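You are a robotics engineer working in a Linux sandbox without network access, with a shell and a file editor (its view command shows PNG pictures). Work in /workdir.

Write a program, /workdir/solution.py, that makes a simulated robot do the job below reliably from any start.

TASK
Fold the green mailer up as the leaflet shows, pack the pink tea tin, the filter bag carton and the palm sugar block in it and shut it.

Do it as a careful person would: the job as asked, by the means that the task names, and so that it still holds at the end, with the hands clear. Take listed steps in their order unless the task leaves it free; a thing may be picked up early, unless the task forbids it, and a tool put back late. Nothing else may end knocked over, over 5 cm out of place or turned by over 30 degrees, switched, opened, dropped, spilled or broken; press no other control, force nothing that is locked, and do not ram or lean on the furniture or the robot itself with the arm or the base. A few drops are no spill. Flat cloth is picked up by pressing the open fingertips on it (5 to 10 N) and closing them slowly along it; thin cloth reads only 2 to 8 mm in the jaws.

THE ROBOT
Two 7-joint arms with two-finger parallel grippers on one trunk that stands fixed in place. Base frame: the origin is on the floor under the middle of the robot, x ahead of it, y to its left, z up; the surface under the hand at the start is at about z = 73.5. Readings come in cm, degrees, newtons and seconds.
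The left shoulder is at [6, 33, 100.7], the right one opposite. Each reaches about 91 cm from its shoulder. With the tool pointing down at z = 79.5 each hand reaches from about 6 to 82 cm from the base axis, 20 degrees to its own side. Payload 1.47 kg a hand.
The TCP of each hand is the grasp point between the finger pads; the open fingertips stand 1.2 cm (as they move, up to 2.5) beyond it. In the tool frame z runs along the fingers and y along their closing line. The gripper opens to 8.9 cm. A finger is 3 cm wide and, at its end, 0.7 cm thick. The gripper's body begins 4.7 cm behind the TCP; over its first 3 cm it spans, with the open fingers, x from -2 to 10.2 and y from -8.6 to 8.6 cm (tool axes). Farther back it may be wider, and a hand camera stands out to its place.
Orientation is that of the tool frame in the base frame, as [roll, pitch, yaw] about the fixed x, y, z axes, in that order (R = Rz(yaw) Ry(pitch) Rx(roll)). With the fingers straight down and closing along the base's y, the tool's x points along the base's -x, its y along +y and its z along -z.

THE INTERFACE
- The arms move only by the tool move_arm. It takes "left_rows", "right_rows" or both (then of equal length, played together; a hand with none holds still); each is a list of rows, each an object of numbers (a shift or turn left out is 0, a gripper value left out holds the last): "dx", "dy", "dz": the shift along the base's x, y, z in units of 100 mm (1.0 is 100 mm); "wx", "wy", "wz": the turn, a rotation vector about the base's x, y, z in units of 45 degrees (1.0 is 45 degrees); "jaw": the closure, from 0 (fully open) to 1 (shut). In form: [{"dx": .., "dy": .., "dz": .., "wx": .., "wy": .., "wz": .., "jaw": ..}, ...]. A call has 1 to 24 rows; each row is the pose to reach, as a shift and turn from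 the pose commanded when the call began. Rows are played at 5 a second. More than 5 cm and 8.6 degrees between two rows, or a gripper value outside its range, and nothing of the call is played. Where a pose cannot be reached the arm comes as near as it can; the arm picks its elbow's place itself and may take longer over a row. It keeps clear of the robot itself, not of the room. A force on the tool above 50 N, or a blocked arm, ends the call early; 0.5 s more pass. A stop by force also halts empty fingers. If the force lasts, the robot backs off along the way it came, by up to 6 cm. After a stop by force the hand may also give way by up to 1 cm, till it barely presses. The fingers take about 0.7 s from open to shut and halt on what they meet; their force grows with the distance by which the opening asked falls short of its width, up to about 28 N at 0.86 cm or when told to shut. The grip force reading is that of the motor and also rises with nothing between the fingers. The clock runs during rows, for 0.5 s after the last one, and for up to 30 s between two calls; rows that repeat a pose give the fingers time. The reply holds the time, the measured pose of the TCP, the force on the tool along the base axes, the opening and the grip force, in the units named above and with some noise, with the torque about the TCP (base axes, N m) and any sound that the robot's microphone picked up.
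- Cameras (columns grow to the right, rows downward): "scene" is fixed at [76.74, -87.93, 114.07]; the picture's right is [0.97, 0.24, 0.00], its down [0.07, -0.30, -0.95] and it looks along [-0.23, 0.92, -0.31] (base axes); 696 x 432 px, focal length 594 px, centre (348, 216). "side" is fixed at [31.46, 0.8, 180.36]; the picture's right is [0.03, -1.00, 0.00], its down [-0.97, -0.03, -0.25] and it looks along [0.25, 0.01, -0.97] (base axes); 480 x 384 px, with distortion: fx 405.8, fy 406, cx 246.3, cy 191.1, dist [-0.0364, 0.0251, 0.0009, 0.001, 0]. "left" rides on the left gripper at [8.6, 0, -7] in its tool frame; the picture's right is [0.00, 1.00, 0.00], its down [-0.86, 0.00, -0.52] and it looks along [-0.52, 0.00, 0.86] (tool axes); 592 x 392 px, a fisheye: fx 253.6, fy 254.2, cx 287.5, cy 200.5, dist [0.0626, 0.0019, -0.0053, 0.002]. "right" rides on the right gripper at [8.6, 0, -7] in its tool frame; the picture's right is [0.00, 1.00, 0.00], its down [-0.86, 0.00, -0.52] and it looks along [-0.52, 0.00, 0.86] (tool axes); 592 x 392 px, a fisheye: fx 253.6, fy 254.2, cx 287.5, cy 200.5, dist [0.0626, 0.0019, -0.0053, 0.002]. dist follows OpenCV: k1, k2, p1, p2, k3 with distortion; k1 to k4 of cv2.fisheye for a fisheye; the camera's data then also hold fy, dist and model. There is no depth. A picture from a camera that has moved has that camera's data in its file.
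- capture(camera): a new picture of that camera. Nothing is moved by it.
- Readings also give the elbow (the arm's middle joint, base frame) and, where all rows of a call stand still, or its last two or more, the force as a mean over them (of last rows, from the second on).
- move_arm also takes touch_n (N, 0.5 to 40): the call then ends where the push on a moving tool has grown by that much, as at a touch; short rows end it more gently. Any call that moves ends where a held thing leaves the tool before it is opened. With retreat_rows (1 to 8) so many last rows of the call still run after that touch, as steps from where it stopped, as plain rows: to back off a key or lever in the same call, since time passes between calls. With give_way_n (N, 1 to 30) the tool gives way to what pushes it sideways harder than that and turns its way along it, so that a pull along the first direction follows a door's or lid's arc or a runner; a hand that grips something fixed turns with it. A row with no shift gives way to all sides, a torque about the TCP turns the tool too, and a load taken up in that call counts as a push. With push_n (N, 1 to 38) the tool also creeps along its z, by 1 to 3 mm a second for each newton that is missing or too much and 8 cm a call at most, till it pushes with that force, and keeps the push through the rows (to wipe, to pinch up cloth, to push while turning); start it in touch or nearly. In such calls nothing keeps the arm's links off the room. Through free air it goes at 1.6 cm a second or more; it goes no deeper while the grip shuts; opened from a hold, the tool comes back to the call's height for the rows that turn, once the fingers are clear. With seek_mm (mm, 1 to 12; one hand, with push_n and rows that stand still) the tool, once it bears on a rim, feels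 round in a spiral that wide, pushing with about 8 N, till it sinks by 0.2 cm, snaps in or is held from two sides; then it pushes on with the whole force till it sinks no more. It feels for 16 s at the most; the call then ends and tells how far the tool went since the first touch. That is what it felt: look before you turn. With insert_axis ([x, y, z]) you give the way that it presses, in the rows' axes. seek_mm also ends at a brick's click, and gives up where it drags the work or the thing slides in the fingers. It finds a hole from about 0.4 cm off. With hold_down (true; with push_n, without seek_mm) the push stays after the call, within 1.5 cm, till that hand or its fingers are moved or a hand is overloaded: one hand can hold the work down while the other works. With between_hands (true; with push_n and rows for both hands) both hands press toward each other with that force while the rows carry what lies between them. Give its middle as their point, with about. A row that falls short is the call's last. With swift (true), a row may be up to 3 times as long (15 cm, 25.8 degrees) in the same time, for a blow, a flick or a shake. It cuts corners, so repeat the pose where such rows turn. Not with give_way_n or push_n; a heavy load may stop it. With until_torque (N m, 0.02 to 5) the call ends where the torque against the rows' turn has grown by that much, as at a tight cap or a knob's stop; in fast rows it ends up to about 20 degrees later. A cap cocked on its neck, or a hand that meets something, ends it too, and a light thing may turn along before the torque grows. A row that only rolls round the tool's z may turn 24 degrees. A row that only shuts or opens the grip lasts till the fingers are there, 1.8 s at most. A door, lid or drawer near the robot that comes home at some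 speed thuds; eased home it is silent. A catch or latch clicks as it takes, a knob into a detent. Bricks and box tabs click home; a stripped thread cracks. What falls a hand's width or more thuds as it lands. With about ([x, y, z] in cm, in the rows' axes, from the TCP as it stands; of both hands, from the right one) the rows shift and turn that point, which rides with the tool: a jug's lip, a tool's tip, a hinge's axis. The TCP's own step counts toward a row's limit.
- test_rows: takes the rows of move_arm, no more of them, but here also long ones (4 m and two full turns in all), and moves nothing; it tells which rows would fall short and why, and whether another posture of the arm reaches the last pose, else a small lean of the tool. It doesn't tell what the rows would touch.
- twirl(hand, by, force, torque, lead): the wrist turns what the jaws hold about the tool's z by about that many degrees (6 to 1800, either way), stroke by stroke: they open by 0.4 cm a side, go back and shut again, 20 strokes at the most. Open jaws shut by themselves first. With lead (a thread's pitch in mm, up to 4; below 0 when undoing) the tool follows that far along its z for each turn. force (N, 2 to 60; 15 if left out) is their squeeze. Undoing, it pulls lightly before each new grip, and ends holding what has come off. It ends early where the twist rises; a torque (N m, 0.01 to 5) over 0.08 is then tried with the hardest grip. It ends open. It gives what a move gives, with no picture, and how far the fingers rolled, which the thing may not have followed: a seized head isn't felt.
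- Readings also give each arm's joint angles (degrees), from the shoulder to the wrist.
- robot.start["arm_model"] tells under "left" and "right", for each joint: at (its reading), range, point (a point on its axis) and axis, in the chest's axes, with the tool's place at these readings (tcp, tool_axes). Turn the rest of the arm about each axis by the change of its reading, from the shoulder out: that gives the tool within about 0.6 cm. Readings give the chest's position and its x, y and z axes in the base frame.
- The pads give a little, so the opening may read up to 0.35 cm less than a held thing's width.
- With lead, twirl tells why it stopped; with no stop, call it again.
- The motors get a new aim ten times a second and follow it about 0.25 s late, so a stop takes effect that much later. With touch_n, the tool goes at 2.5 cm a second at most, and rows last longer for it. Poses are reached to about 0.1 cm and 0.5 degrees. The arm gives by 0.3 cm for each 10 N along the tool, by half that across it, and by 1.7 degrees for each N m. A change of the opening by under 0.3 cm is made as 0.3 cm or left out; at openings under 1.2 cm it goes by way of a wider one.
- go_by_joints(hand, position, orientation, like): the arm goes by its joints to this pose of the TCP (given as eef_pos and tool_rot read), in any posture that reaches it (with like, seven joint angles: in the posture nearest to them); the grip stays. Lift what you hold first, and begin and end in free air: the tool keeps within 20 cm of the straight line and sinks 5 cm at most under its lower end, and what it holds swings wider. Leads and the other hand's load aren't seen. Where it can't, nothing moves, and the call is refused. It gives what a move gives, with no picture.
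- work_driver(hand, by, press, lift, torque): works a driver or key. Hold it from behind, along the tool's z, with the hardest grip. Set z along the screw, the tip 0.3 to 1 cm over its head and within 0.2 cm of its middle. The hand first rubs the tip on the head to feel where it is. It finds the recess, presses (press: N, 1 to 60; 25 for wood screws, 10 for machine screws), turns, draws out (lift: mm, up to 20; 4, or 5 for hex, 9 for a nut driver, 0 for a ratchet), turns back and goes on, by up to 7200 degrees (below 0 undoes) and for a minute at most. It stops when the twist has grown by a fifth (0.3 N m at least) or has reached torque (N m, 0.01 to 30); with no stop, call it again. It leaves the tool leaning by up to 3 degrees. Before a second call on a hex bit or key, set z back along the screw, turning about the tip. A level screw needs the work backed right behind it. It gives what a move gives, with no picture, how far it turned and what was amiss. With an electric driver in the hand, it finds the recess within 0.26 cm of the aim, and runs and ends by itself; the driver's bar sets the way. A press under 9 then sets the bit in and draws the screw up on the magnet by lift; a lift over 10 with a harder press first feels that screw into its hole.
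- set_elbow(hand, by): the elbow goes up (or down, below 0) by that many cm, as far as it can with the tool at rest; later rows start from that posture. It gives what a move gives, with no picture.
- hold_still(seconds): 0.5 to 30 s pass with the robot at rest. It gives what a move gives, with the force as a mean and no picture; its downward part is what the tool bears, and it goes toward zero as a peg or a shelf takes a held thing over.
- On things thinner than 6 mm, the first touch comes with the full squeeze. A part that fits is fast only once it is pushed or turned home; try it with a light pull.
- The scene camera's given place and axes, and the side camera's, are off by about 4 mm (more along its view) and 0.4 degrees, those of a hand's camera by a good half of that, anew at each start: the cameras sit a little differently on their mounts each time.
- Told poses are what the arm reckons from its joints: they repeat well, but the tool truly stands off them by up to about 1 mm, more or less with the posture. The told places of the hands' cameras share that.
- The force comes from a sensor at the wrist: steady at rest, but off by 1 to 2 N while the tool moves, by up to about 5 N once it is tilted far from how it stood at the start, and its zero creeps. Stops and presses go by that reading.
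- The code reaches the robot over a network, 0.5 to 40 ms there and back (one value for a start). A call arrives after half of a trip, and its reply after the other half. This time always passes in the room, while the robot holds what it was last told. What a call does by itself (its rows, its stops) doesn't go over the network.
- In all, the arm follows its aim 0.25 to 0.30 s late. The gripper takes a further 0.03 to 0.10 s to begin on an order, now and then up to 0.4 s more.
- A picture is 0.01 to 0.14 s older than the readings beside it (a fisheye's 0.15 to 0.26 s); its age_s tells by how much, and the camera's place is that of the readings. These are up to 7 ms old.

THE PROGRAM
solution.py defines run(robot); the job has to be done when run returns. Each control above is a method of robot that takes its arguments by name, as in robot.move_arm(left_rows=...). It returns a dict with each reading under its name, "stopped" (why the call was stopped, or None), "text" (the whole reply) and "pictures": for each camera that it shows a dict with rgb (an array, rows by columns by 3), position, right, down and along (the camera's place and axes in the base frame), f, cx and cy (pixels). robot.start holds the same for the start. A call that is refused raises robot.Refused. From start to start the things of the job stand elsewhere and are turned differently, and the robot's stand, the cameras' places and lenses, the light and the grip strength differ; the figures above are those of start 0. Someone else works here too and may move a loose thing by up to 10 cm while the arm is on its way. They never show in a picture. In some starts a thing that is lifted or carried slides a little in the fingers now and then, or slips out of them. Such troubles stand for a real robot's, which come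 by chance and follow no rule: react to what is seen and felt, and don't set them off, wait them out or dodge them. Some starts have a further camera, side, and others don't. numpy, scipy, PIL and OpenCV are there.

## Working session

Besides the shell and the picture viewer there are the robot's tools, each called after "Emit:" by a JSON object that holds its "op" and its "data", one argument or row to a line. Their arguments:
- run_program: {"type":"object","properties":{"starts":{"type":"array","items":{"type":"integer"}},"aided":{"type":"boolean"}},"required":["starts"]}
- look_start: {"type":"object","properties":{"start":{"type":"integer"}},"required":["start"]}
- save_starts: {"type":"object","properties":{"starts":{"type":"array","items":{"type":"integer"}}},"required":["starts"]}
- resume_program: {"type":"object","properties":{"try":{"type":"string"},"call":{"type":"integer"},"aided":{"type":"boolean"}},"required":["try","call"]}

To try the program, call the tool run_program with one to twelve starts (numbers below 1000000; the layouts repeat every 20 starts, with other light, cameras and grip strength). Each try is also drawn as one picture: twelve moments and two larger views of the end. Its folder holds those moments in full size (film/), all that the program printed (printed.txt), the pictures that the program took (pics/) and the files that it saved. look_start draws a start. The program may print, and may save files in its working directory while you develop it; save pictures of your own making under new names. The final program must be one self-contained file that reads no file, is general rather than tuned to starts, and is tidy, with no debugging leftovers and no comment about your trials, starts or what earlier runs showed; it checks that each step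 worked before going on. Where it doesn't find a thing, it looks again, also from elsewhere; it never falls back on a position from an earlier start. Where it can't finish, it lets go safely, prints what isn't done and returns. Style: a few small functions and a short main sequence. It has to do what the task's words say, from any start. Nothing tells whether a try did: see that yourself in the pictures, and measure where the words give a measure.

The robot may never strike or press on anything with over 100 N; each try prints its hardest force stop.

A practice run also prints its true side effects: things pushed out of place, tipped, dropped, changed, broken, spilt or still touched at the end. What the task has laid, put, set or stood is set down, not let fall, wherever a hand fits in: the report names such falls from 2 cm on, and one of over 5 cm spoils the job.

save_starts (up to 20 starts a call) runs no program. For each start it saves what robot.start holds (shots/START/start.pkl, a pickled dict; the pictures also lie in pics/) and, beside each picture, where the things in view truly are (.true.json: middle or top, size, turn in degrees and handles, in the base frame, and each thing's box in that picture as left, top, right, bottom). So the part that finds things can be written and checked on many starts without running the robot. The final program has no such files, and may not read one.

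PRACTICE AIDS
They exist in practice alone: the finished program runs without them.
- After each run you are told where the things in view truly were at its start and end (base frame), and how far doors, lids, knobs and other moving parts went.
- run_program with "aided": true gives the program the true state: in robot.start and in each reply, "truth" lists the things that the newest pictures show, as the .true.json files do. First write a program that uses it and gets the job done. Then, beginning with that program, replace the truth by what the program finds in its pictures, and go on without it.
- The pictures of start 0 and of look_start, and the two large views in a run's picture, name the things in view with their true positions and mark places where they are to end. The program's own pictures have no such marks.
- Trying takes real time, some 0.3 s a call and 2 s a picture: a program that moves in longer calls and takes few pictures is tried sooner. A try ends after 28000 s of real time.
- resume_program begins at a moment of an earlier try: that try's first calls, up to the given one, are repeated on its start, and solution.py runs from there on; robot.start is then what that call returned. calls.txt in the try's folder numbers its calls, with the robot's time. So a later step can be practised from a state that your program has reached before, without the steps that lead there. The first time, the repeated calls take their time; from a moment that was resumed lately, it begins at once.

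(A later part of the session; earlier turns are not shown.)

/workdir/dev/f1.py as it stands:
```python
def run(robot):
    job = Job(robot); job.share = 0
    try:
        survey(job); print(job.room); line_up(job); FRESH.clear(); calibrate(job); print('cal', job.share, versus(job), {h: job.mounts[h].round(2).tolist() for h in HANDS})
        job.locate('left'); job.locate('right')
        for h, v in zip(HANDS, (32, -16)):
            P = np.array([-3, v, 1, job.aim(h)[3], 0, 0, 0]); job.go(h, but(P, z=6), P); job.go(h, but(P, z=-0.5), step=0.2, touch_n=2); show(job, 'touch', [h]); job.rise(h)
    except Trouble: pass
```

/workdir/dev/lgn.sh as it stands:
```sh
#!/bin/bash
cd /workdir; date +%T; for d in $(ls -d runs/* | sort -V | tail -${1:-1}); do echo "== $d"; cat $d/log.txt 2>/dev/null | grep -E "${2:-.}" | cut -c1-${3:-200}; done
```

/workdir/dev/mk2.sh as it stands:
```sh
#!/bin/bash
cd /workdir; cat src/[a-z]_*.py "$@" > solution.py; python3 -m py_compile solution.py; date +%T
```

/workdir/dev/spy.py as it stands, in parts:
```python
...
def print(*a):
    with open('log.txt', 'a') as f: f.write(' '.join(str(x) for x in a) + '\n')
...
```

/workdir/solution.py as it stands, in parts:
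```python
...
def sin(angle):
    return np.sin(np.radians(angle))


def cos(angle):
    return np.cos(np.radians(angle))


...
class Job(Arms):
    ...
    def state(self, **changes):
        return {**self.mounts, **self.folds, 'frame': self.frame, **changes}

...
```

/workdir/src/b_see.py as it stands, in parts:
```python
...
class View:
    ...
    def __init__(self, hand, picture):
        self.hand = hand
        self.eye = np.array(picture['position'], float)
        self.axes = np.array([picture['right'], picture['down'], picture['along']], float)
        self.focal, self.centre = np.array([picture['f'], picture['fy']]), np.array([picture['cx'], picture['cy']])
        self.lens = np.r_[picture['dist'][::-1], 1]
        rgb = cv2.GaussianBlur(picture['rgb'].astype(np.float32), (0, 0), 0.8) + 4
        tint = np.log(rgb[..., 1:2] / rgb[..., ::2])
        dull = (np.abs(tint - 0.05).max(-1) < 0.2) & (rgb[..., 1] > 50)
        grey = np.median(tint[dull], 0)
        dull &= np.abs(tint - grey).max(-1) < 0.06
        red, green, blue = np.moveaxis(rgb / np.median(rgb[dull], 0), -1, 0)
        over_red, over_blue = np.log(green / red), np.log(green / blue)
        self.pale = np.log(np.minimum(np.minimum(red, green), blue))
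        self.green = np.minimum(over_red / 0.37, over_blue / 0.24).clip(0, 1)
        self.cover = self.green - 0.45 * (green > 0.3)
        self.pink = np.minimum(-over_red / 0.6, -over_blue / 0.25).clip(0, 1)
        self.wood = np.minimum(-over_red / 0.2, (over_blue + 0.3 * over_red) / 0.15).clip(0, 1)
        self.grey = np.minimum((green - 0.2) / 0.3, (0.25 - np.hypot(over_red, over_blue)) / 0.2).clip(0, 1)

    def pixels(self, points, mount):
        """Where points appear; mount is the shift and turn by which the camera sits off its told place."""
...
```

Emit:
{"op": "run_program", "data": {
  "starts": [9,10,17],
  "aided": true
}}

```text
start 9: the program crashed; ended at 11 s after 4 calls; force stops 0; side effects: none; picture: runs/045_start9/film.png
truly, at the start (base frame, cm): green mailer middle [58.9, 20.8, 73.6], turned -62.0 degrees; pink tea tin middle [66.2, -11.4, 75.4], turned -179.0 degrees; green mailer inside top [59.2, 21.0, 73.8], turned -62.0 degrees; filter bag carton middle [65.8, -20.3, 75.3], turned 172.0 degrees; palm sugar block middle [65.4, -29.3, 75.3], turned -180.0 degrees; green mailer left front ear middle [45.5, 26.7, 73.6], turned to -0.0 degrees (shut 90.0, open 0.0); green mailer front wall middle [50.9, 16.5, 73.6], turned to 0.0 degrees (shut 90.0, open 0.0); green mailer left outer wall middle [52.9, 31.8, 73.6], turned to -0.0 degrees (shut 90.0, open 0.0); green mailer left wall top middle [51.3, 34.8, 73.6], turned to 0.0 degrees (shut 90.0, open 0.0); green mailer left inner wall middle [49.6, 37.8, 73.6], turned to 0.0 degrees (shut 90.0, open 0.0); order board middle [65.8, -20.3, 73.9], turned 177.0 degrees; green mailer right front ear middle [56.6, 6.3, 73.6], turned to -0.0 degrees (shut 90.0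, open 0.0); green mailer left back ear middle [61.2, 35.2, 73.6], turned to 0.0 degrees (shut 90.0, open 0.0); green mailer right outer wall middle [64.8, 9.8, 73.6], turned to -0.0 degrees (shut 90.0, open 0.0); green mailer back wall middle [66.8, 25.1, 73.6], turned to -0.0 degrees (shut 90.0, open 0.0); green mailer right wall top middle [66.5, 6.7, 73.6], turned to 0.0 degrees (shut 90.0, open 0.0)
truly, at the end (base frame, cm): green mailer middle [58.9, 20.8, 73.6], turned -62.0 degrees; pink tea tin middle [66.2, -11.4, 75.4], turned -179.0 degrees; green mailer inside top [59.2, 21.0, 73.8], turned -62.0 degrees; filter bag carton middle [65.8, -20.3, 75.3], turned 172.0 degrees; palm sugar block middle [65.4, -29.3, 75.3], turned -180.0 degrees; green mailer left wall top middle [51.3, 34.8, 73.6], turned to 0.0 degrees (shut 90.0, open 0.0); green mailer left outer wall middle [52.9, 31.8, 73.6], turned to -0.0 degrees (shut 90.0, open 0.0); green mailer left inner wall middle [49.6, 37.8, 73.6], turned to 0.0 degrees (shut 90.0, open 0.0); green mailer left front ear middle [45.5, 26.7, 73.6], turned to -0.0 degrees (shut 90.0, open 0.0); green mailer left back ear middle [61.2, 35.2, 73.6], turned to 0.0 degrees (shut 90.0, open 0.0); order board middle [65.8, -20.3, 73.9], turned 177.0 degrees; green mailer front wall middle [50.9, 16.5, 73.6], turned to 0.0 degrees (shut 90.0, open 0.0); green mailer back wall middle [66.8, 25.1, 73.6], turned to -0.0 degrees (shut 90.0, open 0.0); green mailer left lid wing middle [69.7, 38.6, 73.6], turned to 0.0 degrees (shut 90.0, open 0.0)
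truly, parts that move: green mailer left front ear turns from 90 (shut) to 0 (open) degrees: -0 at the start, -0 to -0 on the way, -0 at the end; green mailer front wall turns from 90 (shut) to 0 (open) degrees: 0 at the start, 0 to 0 on the way, 0 at the end; green mailer left outer wall turns from 90 (shut) to 0 (open) degrees: -0 at the start, -0 to -0 on the way, -0 at the end; green mailer left wall top turns from 90 (shut) to 0 (open) degrees: 0 at the start, 0 to 0 on the way, 0 at the end; green mailer left inner wall turns from 90 (shut) to 0 (open) degrees: 0 at the start, 0 to 0 on the way, 0 at the end; green mailer right front ear turns from 90 (shut) to 0 (open) degrees: -0 at the start, -0 to -0 on the way, -0 at the end; green mailer left back ear turns from 90 (shut) to 0 (open) degrees: 0 at the start, 0 to 0 on the way, 0 at the end; green mailer right outer wall turns from 90 (shut) to 0 (open) degrees: -0 at the start, -0 to -0 on the way, -0 at the end
Traceback (most recent call last):
  File "solution.py", line 637, in run
    survey(job); print(job.room); line_up(job); FRESH.clear(); calibrate(job); print('cal', job.share, versus(job), {h: job.mounts[h].round(2).tolist() for h in HANDS})
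    ~~~~~~^^^^^
  File "solution.py", line 532, in survey
    overview(job, shift)
    ~~~~~~~~^^^^^^^^^^^^
  File "solution.py", line 525, in overview
    job.locate(*HANDS, anywhere=True)
    ~~~~~~~~~~^^^^^^^^^^^^^^^^^^^^^^^
  File "solution.py", line 623, in locate
    try: return _locate(s, *hands, **kw)
                ~~~~~~~^^^^^^^^^^^^^^^^^
  File "solution.py", line 459, in locate
    starts = [self.frame, rough_frame(views, self.state(), *((36, range(0, 360, 8)) if anywhere else (12, range(-30, 31, 6))))]
                          ~~~~~~~~~~~^^^^^^^^^^^^^^^^^^^^^^^^^^^^^^^^^^^^^^^^^^^^^^^^^^^^^^^^^^^^^^^^^^^^^^^^^^^^^^^^^^^^^^^^^
  File "solution.py", line 152, in rough_frame
    score = score + cv2.matchTemplate(plan, filled([(s - frame[:2] + half) / cell for s in shadows], (201, 201)), cv2.TM_CCORR)
                    ~~~~~~~~~~~~~~~~~^^^^^^^^^^^^^^^^^^^^^^^^^^^^^^^^^^^^^^^^^^^^^^^^^^^^^^^^^^^^^^^^^^^^^^^^^^^^^^^^^^^^^^^^^^
cv2.error: OpenCV(4.12.0) /io/opencv/modules/imgproc/src/templmatch.cpp:1168: error: (-215:Assertion failed) (depth == CV_8U || depth == CV_32F) && type == _templ.type() && _img.dims() <= 2 in function 'matchTemplate'

start 10: the program crashed; ended at 13 s after 5 calls; force stops 0; side effects: none; picture: runs/045_start10/film.png
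truly, at the start (base frame, cm): green mailer middle [44.9, 34.2, 73.6], turned -133.0 degrees; pink tea tin middle [61.7, -3.6, 75.4], turned 163.0 degrees; green mailer inside top [45.2, 34.0, 73.8], turned -133.0 degrees; filter bag carton middle [58.5, -12.0, 75.3], turned 154.0 degrees; palm sugar block middle [55.3, -20.5, 75.3], turned 162.0 degrees; order board middle [58.5, -12.0, 73.9], turned 159.0 degrees; green mailer front wall middle [38.3, 40.4, 73.6], turned to 0.0 degrees (shut 90.0, open 0.0); green mailer right outer wall middle [36.5, 25.1, 73.6], turned to -0.0 degrees (shut 90.0, open 0.0); green mailer back wall middle [51.6, 28.1, 73.6], turned to -0.0 degrees (shut 90.0, open 0.0); green mailer right front ear middle [30.5, 31.8, 73.6], turned to -0.0 degrees (shut 90.0, open 0.0); green mailer right back ear middle [43.6, 19.7, 73.6], turned to 0.0 degrees (shut 90.0, open 0.0); green mailer right wall top middle [34.1, 22.5, 73.6], turned to 0.0 degrees (shut 90.0, open 0.0); green mailer left outer wall middle [53.4, 43.4, 73.6], turned to -0.0 degrees (shut 90.0, open 0.0); green mailer right lid wing middle [51.0, 14.3, 73.6], turned to 0.0 degrees (shut 90.0, open 0.0); green mailer right inner wall middle [31.8, 20.0, 73.6], turned to 0.0 degrees (shut 90.0, open 0.0); green mailer left front ear middle [46.3, 48.8, 73.6], turned to -0.0 degrees (shut 90.0, open 0.0)
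truly, at the end (base frame, cm): green mailer middle [44.9, 34.2, 73.6], turned -133.0 degrees; pink tea tin middle [61.7, -3.6, 75.4], turned 163.0 degrees; green mailer inside top [45.2, 34.0, 73.8], turned -133.0 degrees; filter bag carton middle [58.5, -12.0, 75.3], turned 154.0 degrees; palm sugar block middle [55.3, -20.5, 75.3], turned 162.0 degrees; green mailer back wall middle [51.6, 28.1, 73.6], turned to -0.0 degrees (shut 90.0, open 0.0); green mailer left back ear middle [59.4, 36.7, 73.6], turned to 0.0 degrees (shut 90.0, open 0.0); green mailer left outer wall middle [53.4, 43.4, 73.6], turned to -0.0 degrees (shut 90.0, open 0.0); order board middle [58.5, -12.0, 73.9], turned 159.0 degrees; green mailer front wall middle [38.3, 40.4, 73.6], turned to 0.0 degrees (shut 90.0, open 0.0); green mailer left wall top middle [55.8, 46.0, 73.6], turned to 0.0 degrees (shut 90.0, open 0.0); green mailer lid middle [58.1, 22.1, 73.6], turned to -0.0 degrees (shut 90.0, open 0.0); green mailer left front ear middle [46.3, 48.8, 73.6], turned to -0.0 degrees (shut 90.0, open 0.0); green mailer right back ear middle [43.6, 19.7, 73.6], turned to 0.0 degrees (shut 90.0, open 0.0); green mailer left lid wing middle [65.3, 29.7, 73.6], turned to 0.0 degrees (shut 90.0, open 0.0); green mailer right outer wall middle [36.5, 25.1, 73.6], turned to -0.0 degrees (shut 90.0, open 0.0)
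truly, parts that move: green mailer front wall turns from 90 (shut) to 0 (open) degrees: 0 at the start, 0 to 0 on the way, 0 at the end; green mailer right outer wall turns from 90 (shut) to 0 (open) degrees: -0 at the start, -0 to -0 on the way, -0 at the end; green mailer back wall turns from 90 (shut) to 0 (open) degrees: -0 at the start, -0 to -0 on the way, -0 at the end; green mailer right front ear turns from 90 (shut) to 0 (open) degrees: -0 at the start, -0 to -0 on the way, -0 at the end; green mailer right back ear turns from 90 (shut) to 0 (open) degrees: 0 at the start, 0 to 0 on the way, 0 at the end; green mailer right wall top turns from 90 (shut) to 0 (open) degrees: 0 at the start, 0 to 0 on the way, 0 at the end; green mailer left outer wall turns from 90 (shut) to 0 (open) degrees: -0 at the start, -0 to -0 on the way, -0 at the end; green mailer right lid wing turns from 90 (shut) to 0 (open) degrees: 0 at the start, 0 to 0 on the way, 0 at the end
Traceback (most recent call last):
  File "solution.py", line 637, in run
    survey(job); print(job.room); line_up(job); FRESH.clear(); calibrate(job); print('cal', job.share, versus(job), {h: job.mounts[h].round(2).tolist() for h in HANDS})
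    ~~~~~~^^^^^
  File "solution.py", line 532, in survey
    overview(job, shift)
    ~~~~~~~~^^^^^^^^^^^^
  File "solution.py", line 525, in overview
    job.locate(*HANDS, anywhere=True)
    ~~~~~~~~~~^^^^^^^^^^^^^^^^^^^^^^^
  File "solution.py", line 623, in locate
    try: return _locate(s, *hands, **kw)
                ~~~~~~~^^^^^^^^^^^^^^^^^
  File "solution.py", line 459, in locate
    starts = [self.frame, rough_frame(views, self.state(), *((36, range(0, 360, 8)) if anywhere else (12, range(-30, 31, 6))))]
                          ~~~~~~~~~~~^^^^^^^^^^^^^^^^^^^^^^^^^^^^^^^^^^^^^^^^^^^^^^^^^^^^^^^^^^^^^^^^^^^^^^^^^^^^^^^^^^^^^^^^^
  File "solution.py", line 152, in rough_frame
    score = score + cv2.matchTemplate(plan, filled([(s - frame[:2] + half) / cell for s in shadows], (201, 201)), cv2.TM_CCORR)
                    ~~~~~~~~~~~~~~~~~^^^^^^^^^^^^^^^^^^^^^^^^^^^^^^^^^^^^^^^^^^^^^^^^^^^^^^^^^^^^^^^^^^^^^^^^^^^^^^^^^^^^^^^^^^
cv2.error: OpenCV(4.12.0) /io/opencv/modules/imgproc/src/templmatch.cpp:1168: error: (-215:Assertion failed) (depth == CV_8U || depth == CV_32F) && type == _templ.type() && _img.dims() <= 2 in function 'matchTemplate'

start 17: the program crashed; ended at 12 s after 5 calls; force stops 0; side effects: none; picture: runs/045_start17/film.png
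truly, at the start (base frame, cm): green mailer middle [57.2, 8.1, 73.6], turned -132.0 degrees; pink tea tin middle [52.8, -23.8, 75.4], turned -101.0 degrees; green mailer inside top [57.5, 7.8, 73.8], turned -132.0 degrees; filter bag carton middle [61.5, -26.1, 75.3], turned -110.0 degrees; palm sugar block middle [70.2, -28.5, 75.3], turned -102.0 degrees; green mailer front wall middle [50.5, 14.1, 73.6], turned to 0.0 degrees (shut 90.0, open 0.0); green mailer right front ear middle [42.8, 5.5, 73.6], turned to -0.0 degrees (shut 90.0, open 0.0); green mailer right outer wall middle [48.8, -1.2, 73.6], turned to -0.0 degrees (shut 90.0, open 0.0); green mailer right wall top middle [46.5, -3.8, 73.6], turned to 0.0 degrees (shut 90.0, open 0.0); green mailer left front ear middle [58.4, 22.7, 73.6], turned to -0.0 degrees (shut 90.0, open 0.0); green mailer right inner wall middle [44.2, -6.3, 73.6], turned to 0.0 degrees (shut 90.0, open 0.0); green mailer left outer wall middle [65.6, 17.4, 73.6], turned to -0.0 degrees (shut 90.0, open 0.0); green mailer back wall middle [63.9, 2.0, 73.6], turned to -0.0 degrees (shut 90.0, open 0.0); green mailer right back ear middle [56.0, -6.5, 73.6], turned to 0.0 degrees (shut 90.0, open 0.0); green mailer left wall top middle [67.9, 19.9, 73.6], turned to 0.0 degrees (shut 90.0, open 0.0); green mailer left back ear middle [71.6, 10.7, 73.6], turned to 0.0 degrees (shut 90.0, open 0.0)
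truly, at the end (base frame, cm): green mailer middle [57.2, 8.1, 73.6], turned -132.0 degrees; pink tea tin middle [52.8, -23.8, 75.4], turned -101.0 degrees; green mailer inside top [57.5, 7.8, 73.8], turned -132.0 degrees; filter bag carton middle [61.5, -26.1, 75.3], turned -110.0 degrees; palm sugar block middle [70.2, -28.5, 75.3], turned -102.0 degrees; order board middle [61.5, -26.1, 73.9], turned -105.0 degrees; green mailer left front ear middle [58.4, 22.7, 73.6], turned to -0.0 degrees (shut 90.0, open 0.0); green mailer right back ear middle [56.0, -6.5, 73.6], turned to 0.0 degrees (shut 90.0, open 0.0); green mailer right inner wall middle [44.2, -6.3, 73.6], turned to 0.0 degrees (shut 90.0, open 0.0); green mailer right lid wing middle [63.5, -11.8, 73.6], turned to 0.0 degrees (shut 90.0, open 0.0); green mailer right wall top middle [46.5, -3.8, 73.6], turned to 0.0 degrees (shut 90.0, open 0.0); green mailer right outer wall middle [48.8, -1.2, 73.6], turned to -0.0 degrees (shut 90.0, open 0.0); green mailer front wall middle [50.5, 14.1, 73.6], turned to 0.0 degrees (shut 90.0, open 0.0)
truly, parts that move: green mailer front wall turns from 90 (shut) to 0 (open) degrees: 0 at the start, 0 to 0 on the way, 0 at the end; green mailer right front ear turns from 90 (shut) to 0 (open) degrees: -0 at the start, -0 to -0 on the way, -0 at the end; green mailer right outer wall turns from 90 (shut) to 0 (open) degrees: -0 at the start, -0 to -0 on the way, -0 at the end; green mailer right wall top turns from 90 (shut) to 0 (open) degrees: 0 at the start, 0 to 0 on the way, 0 at the end; green mailer left front ear turns from 90 (shut) to 0 (open) degrees: -0 at the start, -0 to -0 on the way, -0 at the end; green mailer right inner wall turns from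 90 (shut) to 0 (open) degrees: 0 at the start, 0 to 0 on the way, 0 at the end; green mailer left outer wall turns from 90 (shut) to 0 (open) degrees: -0 at the start, -0 to -0 on the way, -0 at the end; green mailer back wall turns from 90 (shut) to 0 (open) degrees: -0 at the start, -0 to -0 on the way, -0 at the end
Traceback (most recent call last):
  File "solution.py", line 637, in run
    survey(job); print(job.room); line_up(job); FRESH.clear(); calibrate(job); print('cal', job.share, versus(job), {h: job.mounts[h].round(2).tolist() for h in HANDS})
    ~~~~~~^^^^^
  File "solution.py", line 532, in survey
    overview(job, shift)
    ~~~~~~~~^^^^^^^^^^^^
  File "solution.py", line 525, in overview
    job.locate(*HANDS, anywhere=True)
    ~~~~~~~~~~^^^^^^^^^^^^^^^^^^^^^^^
  File "solution.py", line 623, in locate
    try: return _locate(s, *hands, **kw)
                ~~~~~~~^^^^^^^^^^^^^^^^^
  File "solution.py", line 459, in locate
    starts = [self.frame, rough_frame(views, self.state(), *((36, range(0, 360, 8)) if anywhere else (12, range(-30, 31, 6))))]
                          ~~~~~~~~~~~^^^^^^^^^^^^^^^^^^^^^^^^^^^^^^^^^^^^^^^^^^^^^^^^^^^^^^^^^^^^^^^^^^^^^^^^^^^^^^^^^^^^^^^^^
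  File "solution.py", line 152, in rough_frame
    score = score + cv2.matchTemplate(plan, filled([(s - frame[:2] + half) / cell for s in shadows], (201, 201)), cv2.TM_CCORR)
                    ~~~~~~~~~~~~~~~~~^^^^^^^^^^^^^^^^^^^^^^^^^^^^^^^^^^^^^^^^^^^^^^^^^^^^^^^^^^^^^^^^^^^^^^^^^^^^^^^^^^^^^^^^^^
cv2.error: OpenCV(4.12.0) /io/opencv/modules/imgproc/src/templmatch.cpp:1168: error: (-215:Assertion failed) (depth == CV_8U || depth == CV_32F) && type == _templ.type() && _img.dims() <= 2 in function 'matchTemplate'
```

```bash
cd /workdir && dev/lgn.sh 3
```

```text
16:58:02
== runs/045_start9
#4 11s overview [50.0,15.0,0.0] q0.00 err[-8.90,-5.80 62.0]
== runs/045_start10
#5 12s overview [50.0,15.0,0.0] q0.00 err[5.10,-19.20 133.0]
== runs/045_start17
#5 12s overview [50.0,15.0,0.0] q0.00 err[-7.20,6.90 132.0]
```

```bash
cd /workdir && sed -i 's/self.cover = self.green - 0.45 \* (green > 0.3)/self.cover = np.where(green > 0.3, self.green - 0.45, self.green)/' src/b_see.py && cat > dev/mock.py <<'E'
"""python3 dev/mock.py START : runs solution.py on a kinematic stand-in whose pictures show what the job believes."""
import sys,os,pickle,json,glob,gc
import numpy as np, cv2
from scipy.spatial.transform import Rotation as Rot
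n=int(sys.argv[1]); os.makedirs('/tmp/mock',exist_ok=True); os.chdir('/tmp/mock'); os.system('rm -f /tmp/mock/*')
S={}; exec(compile(open('/workdir/solution.py').read(),'solution.py','exec'),S)
st=pickle.load(open(f'/workdir/shots/{n}/start.pkl','rb')); L=json.load(open('/workdir/dev/layouts.json'))[str(n)]
T={t['name']:t for f in glob.glob(f'/workdir/shots/{n}/pics/*.true.json') for t in json.load(open(f))['things']}
JOB=[]; _i=S['Job'].__init__
def init(s,*a): _i(s,*a); JOB.append(s)
S['Job'].__init__=init
class R:
    class Refused(Exception): pass
    def __init__(s):
        s.start=st; s.t=0; s.first=True
        s.p={h:np.array(st[h+'_eef_pos']) for h in S['HANDS']}; s.R={h:Rot.from_euler('xyz',st[h+'_tool_rot'],degrees=True) for h in s.p}; s.o={h:8.88 for h in s.p}
        s.goods={k:np.r_[T[k]['centre'][:2],T[k]['yaw'],74.4] for k in S['GOODS']}; s.held=None
    def out(s,**k):
        r={'time':s.t,'text':'click','stopped':None}
        for h in s.p:
            sh=np.array([6,33 if h=='left' else -33]); P=S['pose_of'](s.p[h],s.R[h],0); j=S['wrap'](P[3]-S['bearing'](P[:2]-sh))
            r.update({h+'_eef_pos':s.p[h],h+'_tool_rot':s.R[h].as_euler('xyz',degrees=True),h+'_opening':s.o[h],h+'_force':[0,0,0],h+'_grip_force':0,h+'_joint angles':[0]*6+[j if h=='left' else -j]})
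        return {**r,**k}
    def check(s,h):
        w=s.p[h]-s.R[h].apply([0,0,26]); d=np.linalg.norm(w-[6,33 if h=='left' else -33,100.7]); j=s.out()[h+'_joint angles'][6]
        import traceback; who=[f.name for f in traceback.extract_stack() if f.filename=='solution.py'][1:4]
        if d>71.5 or abs(j)>165: S['print']('   MOCK',h,'reach %.1f j7 %.0f'%(d,j),who)
    def move_arm(s,**k):
        for h in s.p:
            rows=k.get(h+'_rows')
            if not rows: continue
            assert len(rows)<=24; p0,R0=s.p[h],s.R[h]
            for r in rows[:(len(rows)+1)//2 if 'touch_n' in k else 99]:
                p=p0+10*np.array([r.get(a,0) for a in('dx','dy','dz')]); Q=Rot.from_rotvec([45*r.get(a,0) for a in('wx','wy','wz')],degrees=True)*R0
                assert np.linalg.norm(p-s.p[h])<5 and np.degrees((Q*s.R[h].inv()).magnitude())<8.6,(np.linalg.norm(p-s.p[h]),np.degrees((Q*s.R[h].inv()).magnitude()))
                s.p[h],s.R[h]=p,Q
                if 'jaw' in r:
                    a=.85*r['jaw']; assert 0<=r['jaw']<=1; s.o[h]=max(1.8+7.093*np.cos(a)-8.408*np.sin(a),.3)
                    if h=='right': s.held=None
                    for g,f in s.goods.items():
                        if r['jaw']==1 and len(r)==1 and np.linalg.norm(f[:2]-p[:2])<3:
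                            y=Q.apply([0,1,0]); s.held=g; s.o[h]=S['GOODS'][g]['size'][int(abs(y[:2]@S['turned']([1,0],f[2]))<.7)]; s.rel=S['to_frame'](np.r_[f[:2],f[3],f[2],0,0,0],s.hf())
            if s.held and h=='right': s.goods[s.held]=S['to_base'](s.rel,s.hf())[[0,1,3,2]]
            s.check(h)
        s.t+=len(rows or k['left_rows'])/5+.5
        return s.out(stopped='touch' if 'touch_n' in k else None)
    def hf(s): P=S['pose_of'](s.p['right'],s.R['right'],0); return P[[0,1,3,2]]
    def go_by_joints(s,hand,position,orientation,like):
        json.dumps([position,orientation,like]); s.p[hand]=np.array(position); s.R[hand]=Rot.from_euler('xyz',orientation,degrees=True); s.t+=4; s.check(hand); return s.out()
    def hold_still(s,seconds): s.t+=seconds; return s.out()
    def capture(s,camera):
        c=dict(st['pictures'][camera]); Q=s.R[camera]; j=JOB[0]
        c.update(position=s.p[camera]+Q.apply([8.6,0,-7]),right=Q.apply([0,1,0]),down=Q.apply([-.856,0,-.517]),along=Q.apply([-.517,0,.856]),rgb=np.full((392,592,3),110,np.uint8))
        v=S['View'](camera,c); im=c['rgb']; z=np.zeros(6); D=S['dense']
        def poly(P,col): cv2.fillPoly(im,[(v.pixels(P,z)*16).astype(np.int32)],col,cv2.LINE_AA,4)
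        def flat(c2,zz): d=D(c2,2); return np.c_[d,np.full(len(d),zz)]
        poly(flat([(10,-60),(L['near'],-60),(L['near'],70),(10,70)],73.5),(130,60,50)); poly(flat([(L['far']+3,0),(L['far']+9,0),(L['far']+9,30),(L['far']+3,30)],73.5),(60,100,70))
        poly(flat(np.array(L['bd'])[[0,1,3,2]],74.4),(170,135,100))
        for f in S['mailer'](j.state(frame=j.frame if j.room else L['frame']),v.eye): poly(f,(60,100,70))
        for g,f in s.goods.items():
            G=S['GOODS'][g]
            for size,col in((G['size'][:2],(210,90,140) if G['pink'] else (80,45,20)),(G['label'],(220,215,210))): poly(S['placed'](flat(np.array([(1,1),(-1,1),(-1,-1),(1,-1)])*size/2,G['size'][2]),f),col)
        return s.out(pictures={camera:c})
try: S['run'](R())
finally:
    if os.path.exists('log.txt'): print(open('log.txt').read())
E
dev/mk2.sh dev/spy.py dev/f1.py; python3 dev/mock.py 9 | cut -c1-200
```

```text
16:58:47
   ! 1 go_by_joints click
   ! 2 go_by_joints click
   ! 3 capture click
   ! 4 capture click
#4 8s overview [58.9,20.8,298.0] q0.99 
{'near': np.float64(42.0), 'far': np.float32(94.0), 'board': np.float32(-6.0)}
   ! 5 go_by_joints click
   ! 6 go_by_joints click
   ! 7 move_arm click
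   ! 8 capture click
   ! 9 capture click
#9 18s confirm [58.9,20.8,298.0] q0.98 
   ! 10 move_arm click
   ! 11 move_arm click
   ! 12 move_arm click
   ! 13 move_arm click
   ! 14 go_by_joints click
   ! 15 go_by_joints click
   ! 16 capture click
   ! 17 capture click
#17 36s overview [54.7,15.4,330.7] q0.99 
   ! 18 go_by_joints click
   ! 19 go_by_joints click
   ! 20 move_arm click
   ! 21 capture click
   ! 22 capture click
#22 45s confirm [54.7,15.3,330.8] q0.98 
   ! 23 move_arm click
   ! 24 move_arm click
   ! 25 move_arm click
   ! 26 move_arm click
   ! 27 go_by_joints click
   ! 28 go_by_joints click
   ! 29 capture click
   ! 30 capture click
#30 61s overview [52.3,13.9,341.5] q1.00 
   ! 31 go_by_joints click
   ! 32 go_by_joints click
   ! 33 move_arm click
   ! 34 capture click
   ! 35 capture click
#35 71s confirm [52.3,13.9,341.6] q1.00 
   ! 36 move_arm click
   ! 37 move_arm click
   ! 38 move_arm click
   ! 39 move_arm click
   ! 40 go_by_joints click
   ! 41 go_by_joints click
   ! 42 capture click
   ! 43 capture click
#43 87s overview [63.0,12.0,360.1] q0.99 
   ! 44 go_by_joints click
   ! 45 go_by_joints click
   ! 46 move_arm click
   ! 47 capture click
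   ! 48 capture click
   ! 49 move_arm click
   ! 50 capture click
   ! 51 capture click
   ! 52 move_arm click
   ! 53 capture click
   ! 54 capture click
   ! 55 move_arm click
   ! 56 capture click
   ! 57 capture click
cal 0.9988472622478386  {'left': [0.06, 0.05, 0.15, -0.1, 0.06, 0.01], 'right': [-0.1, 0.12, 0.14, -0.18, -0.11, -0.03]}
   ! 58 capture click
#58 104s run [63.1,12.0,360.1] q0.99 
   ! 59 capture click
#59 104s run [63.1,12.0,360.1] q1.00 
   ! 60 move_arm click
   ! 61 move_arm click
#61 108s touch L[-3.00,32.00,0.25] F[0.0,0.0,0.0]
   ! 62 move_arm click
   ! 63 move_arm click
   ! 64 move_arm click
#64 114s touch R[-3.00,-16.00,0.25] F[0.0,0.0,0.0]
   ! 65 move_arm click
```

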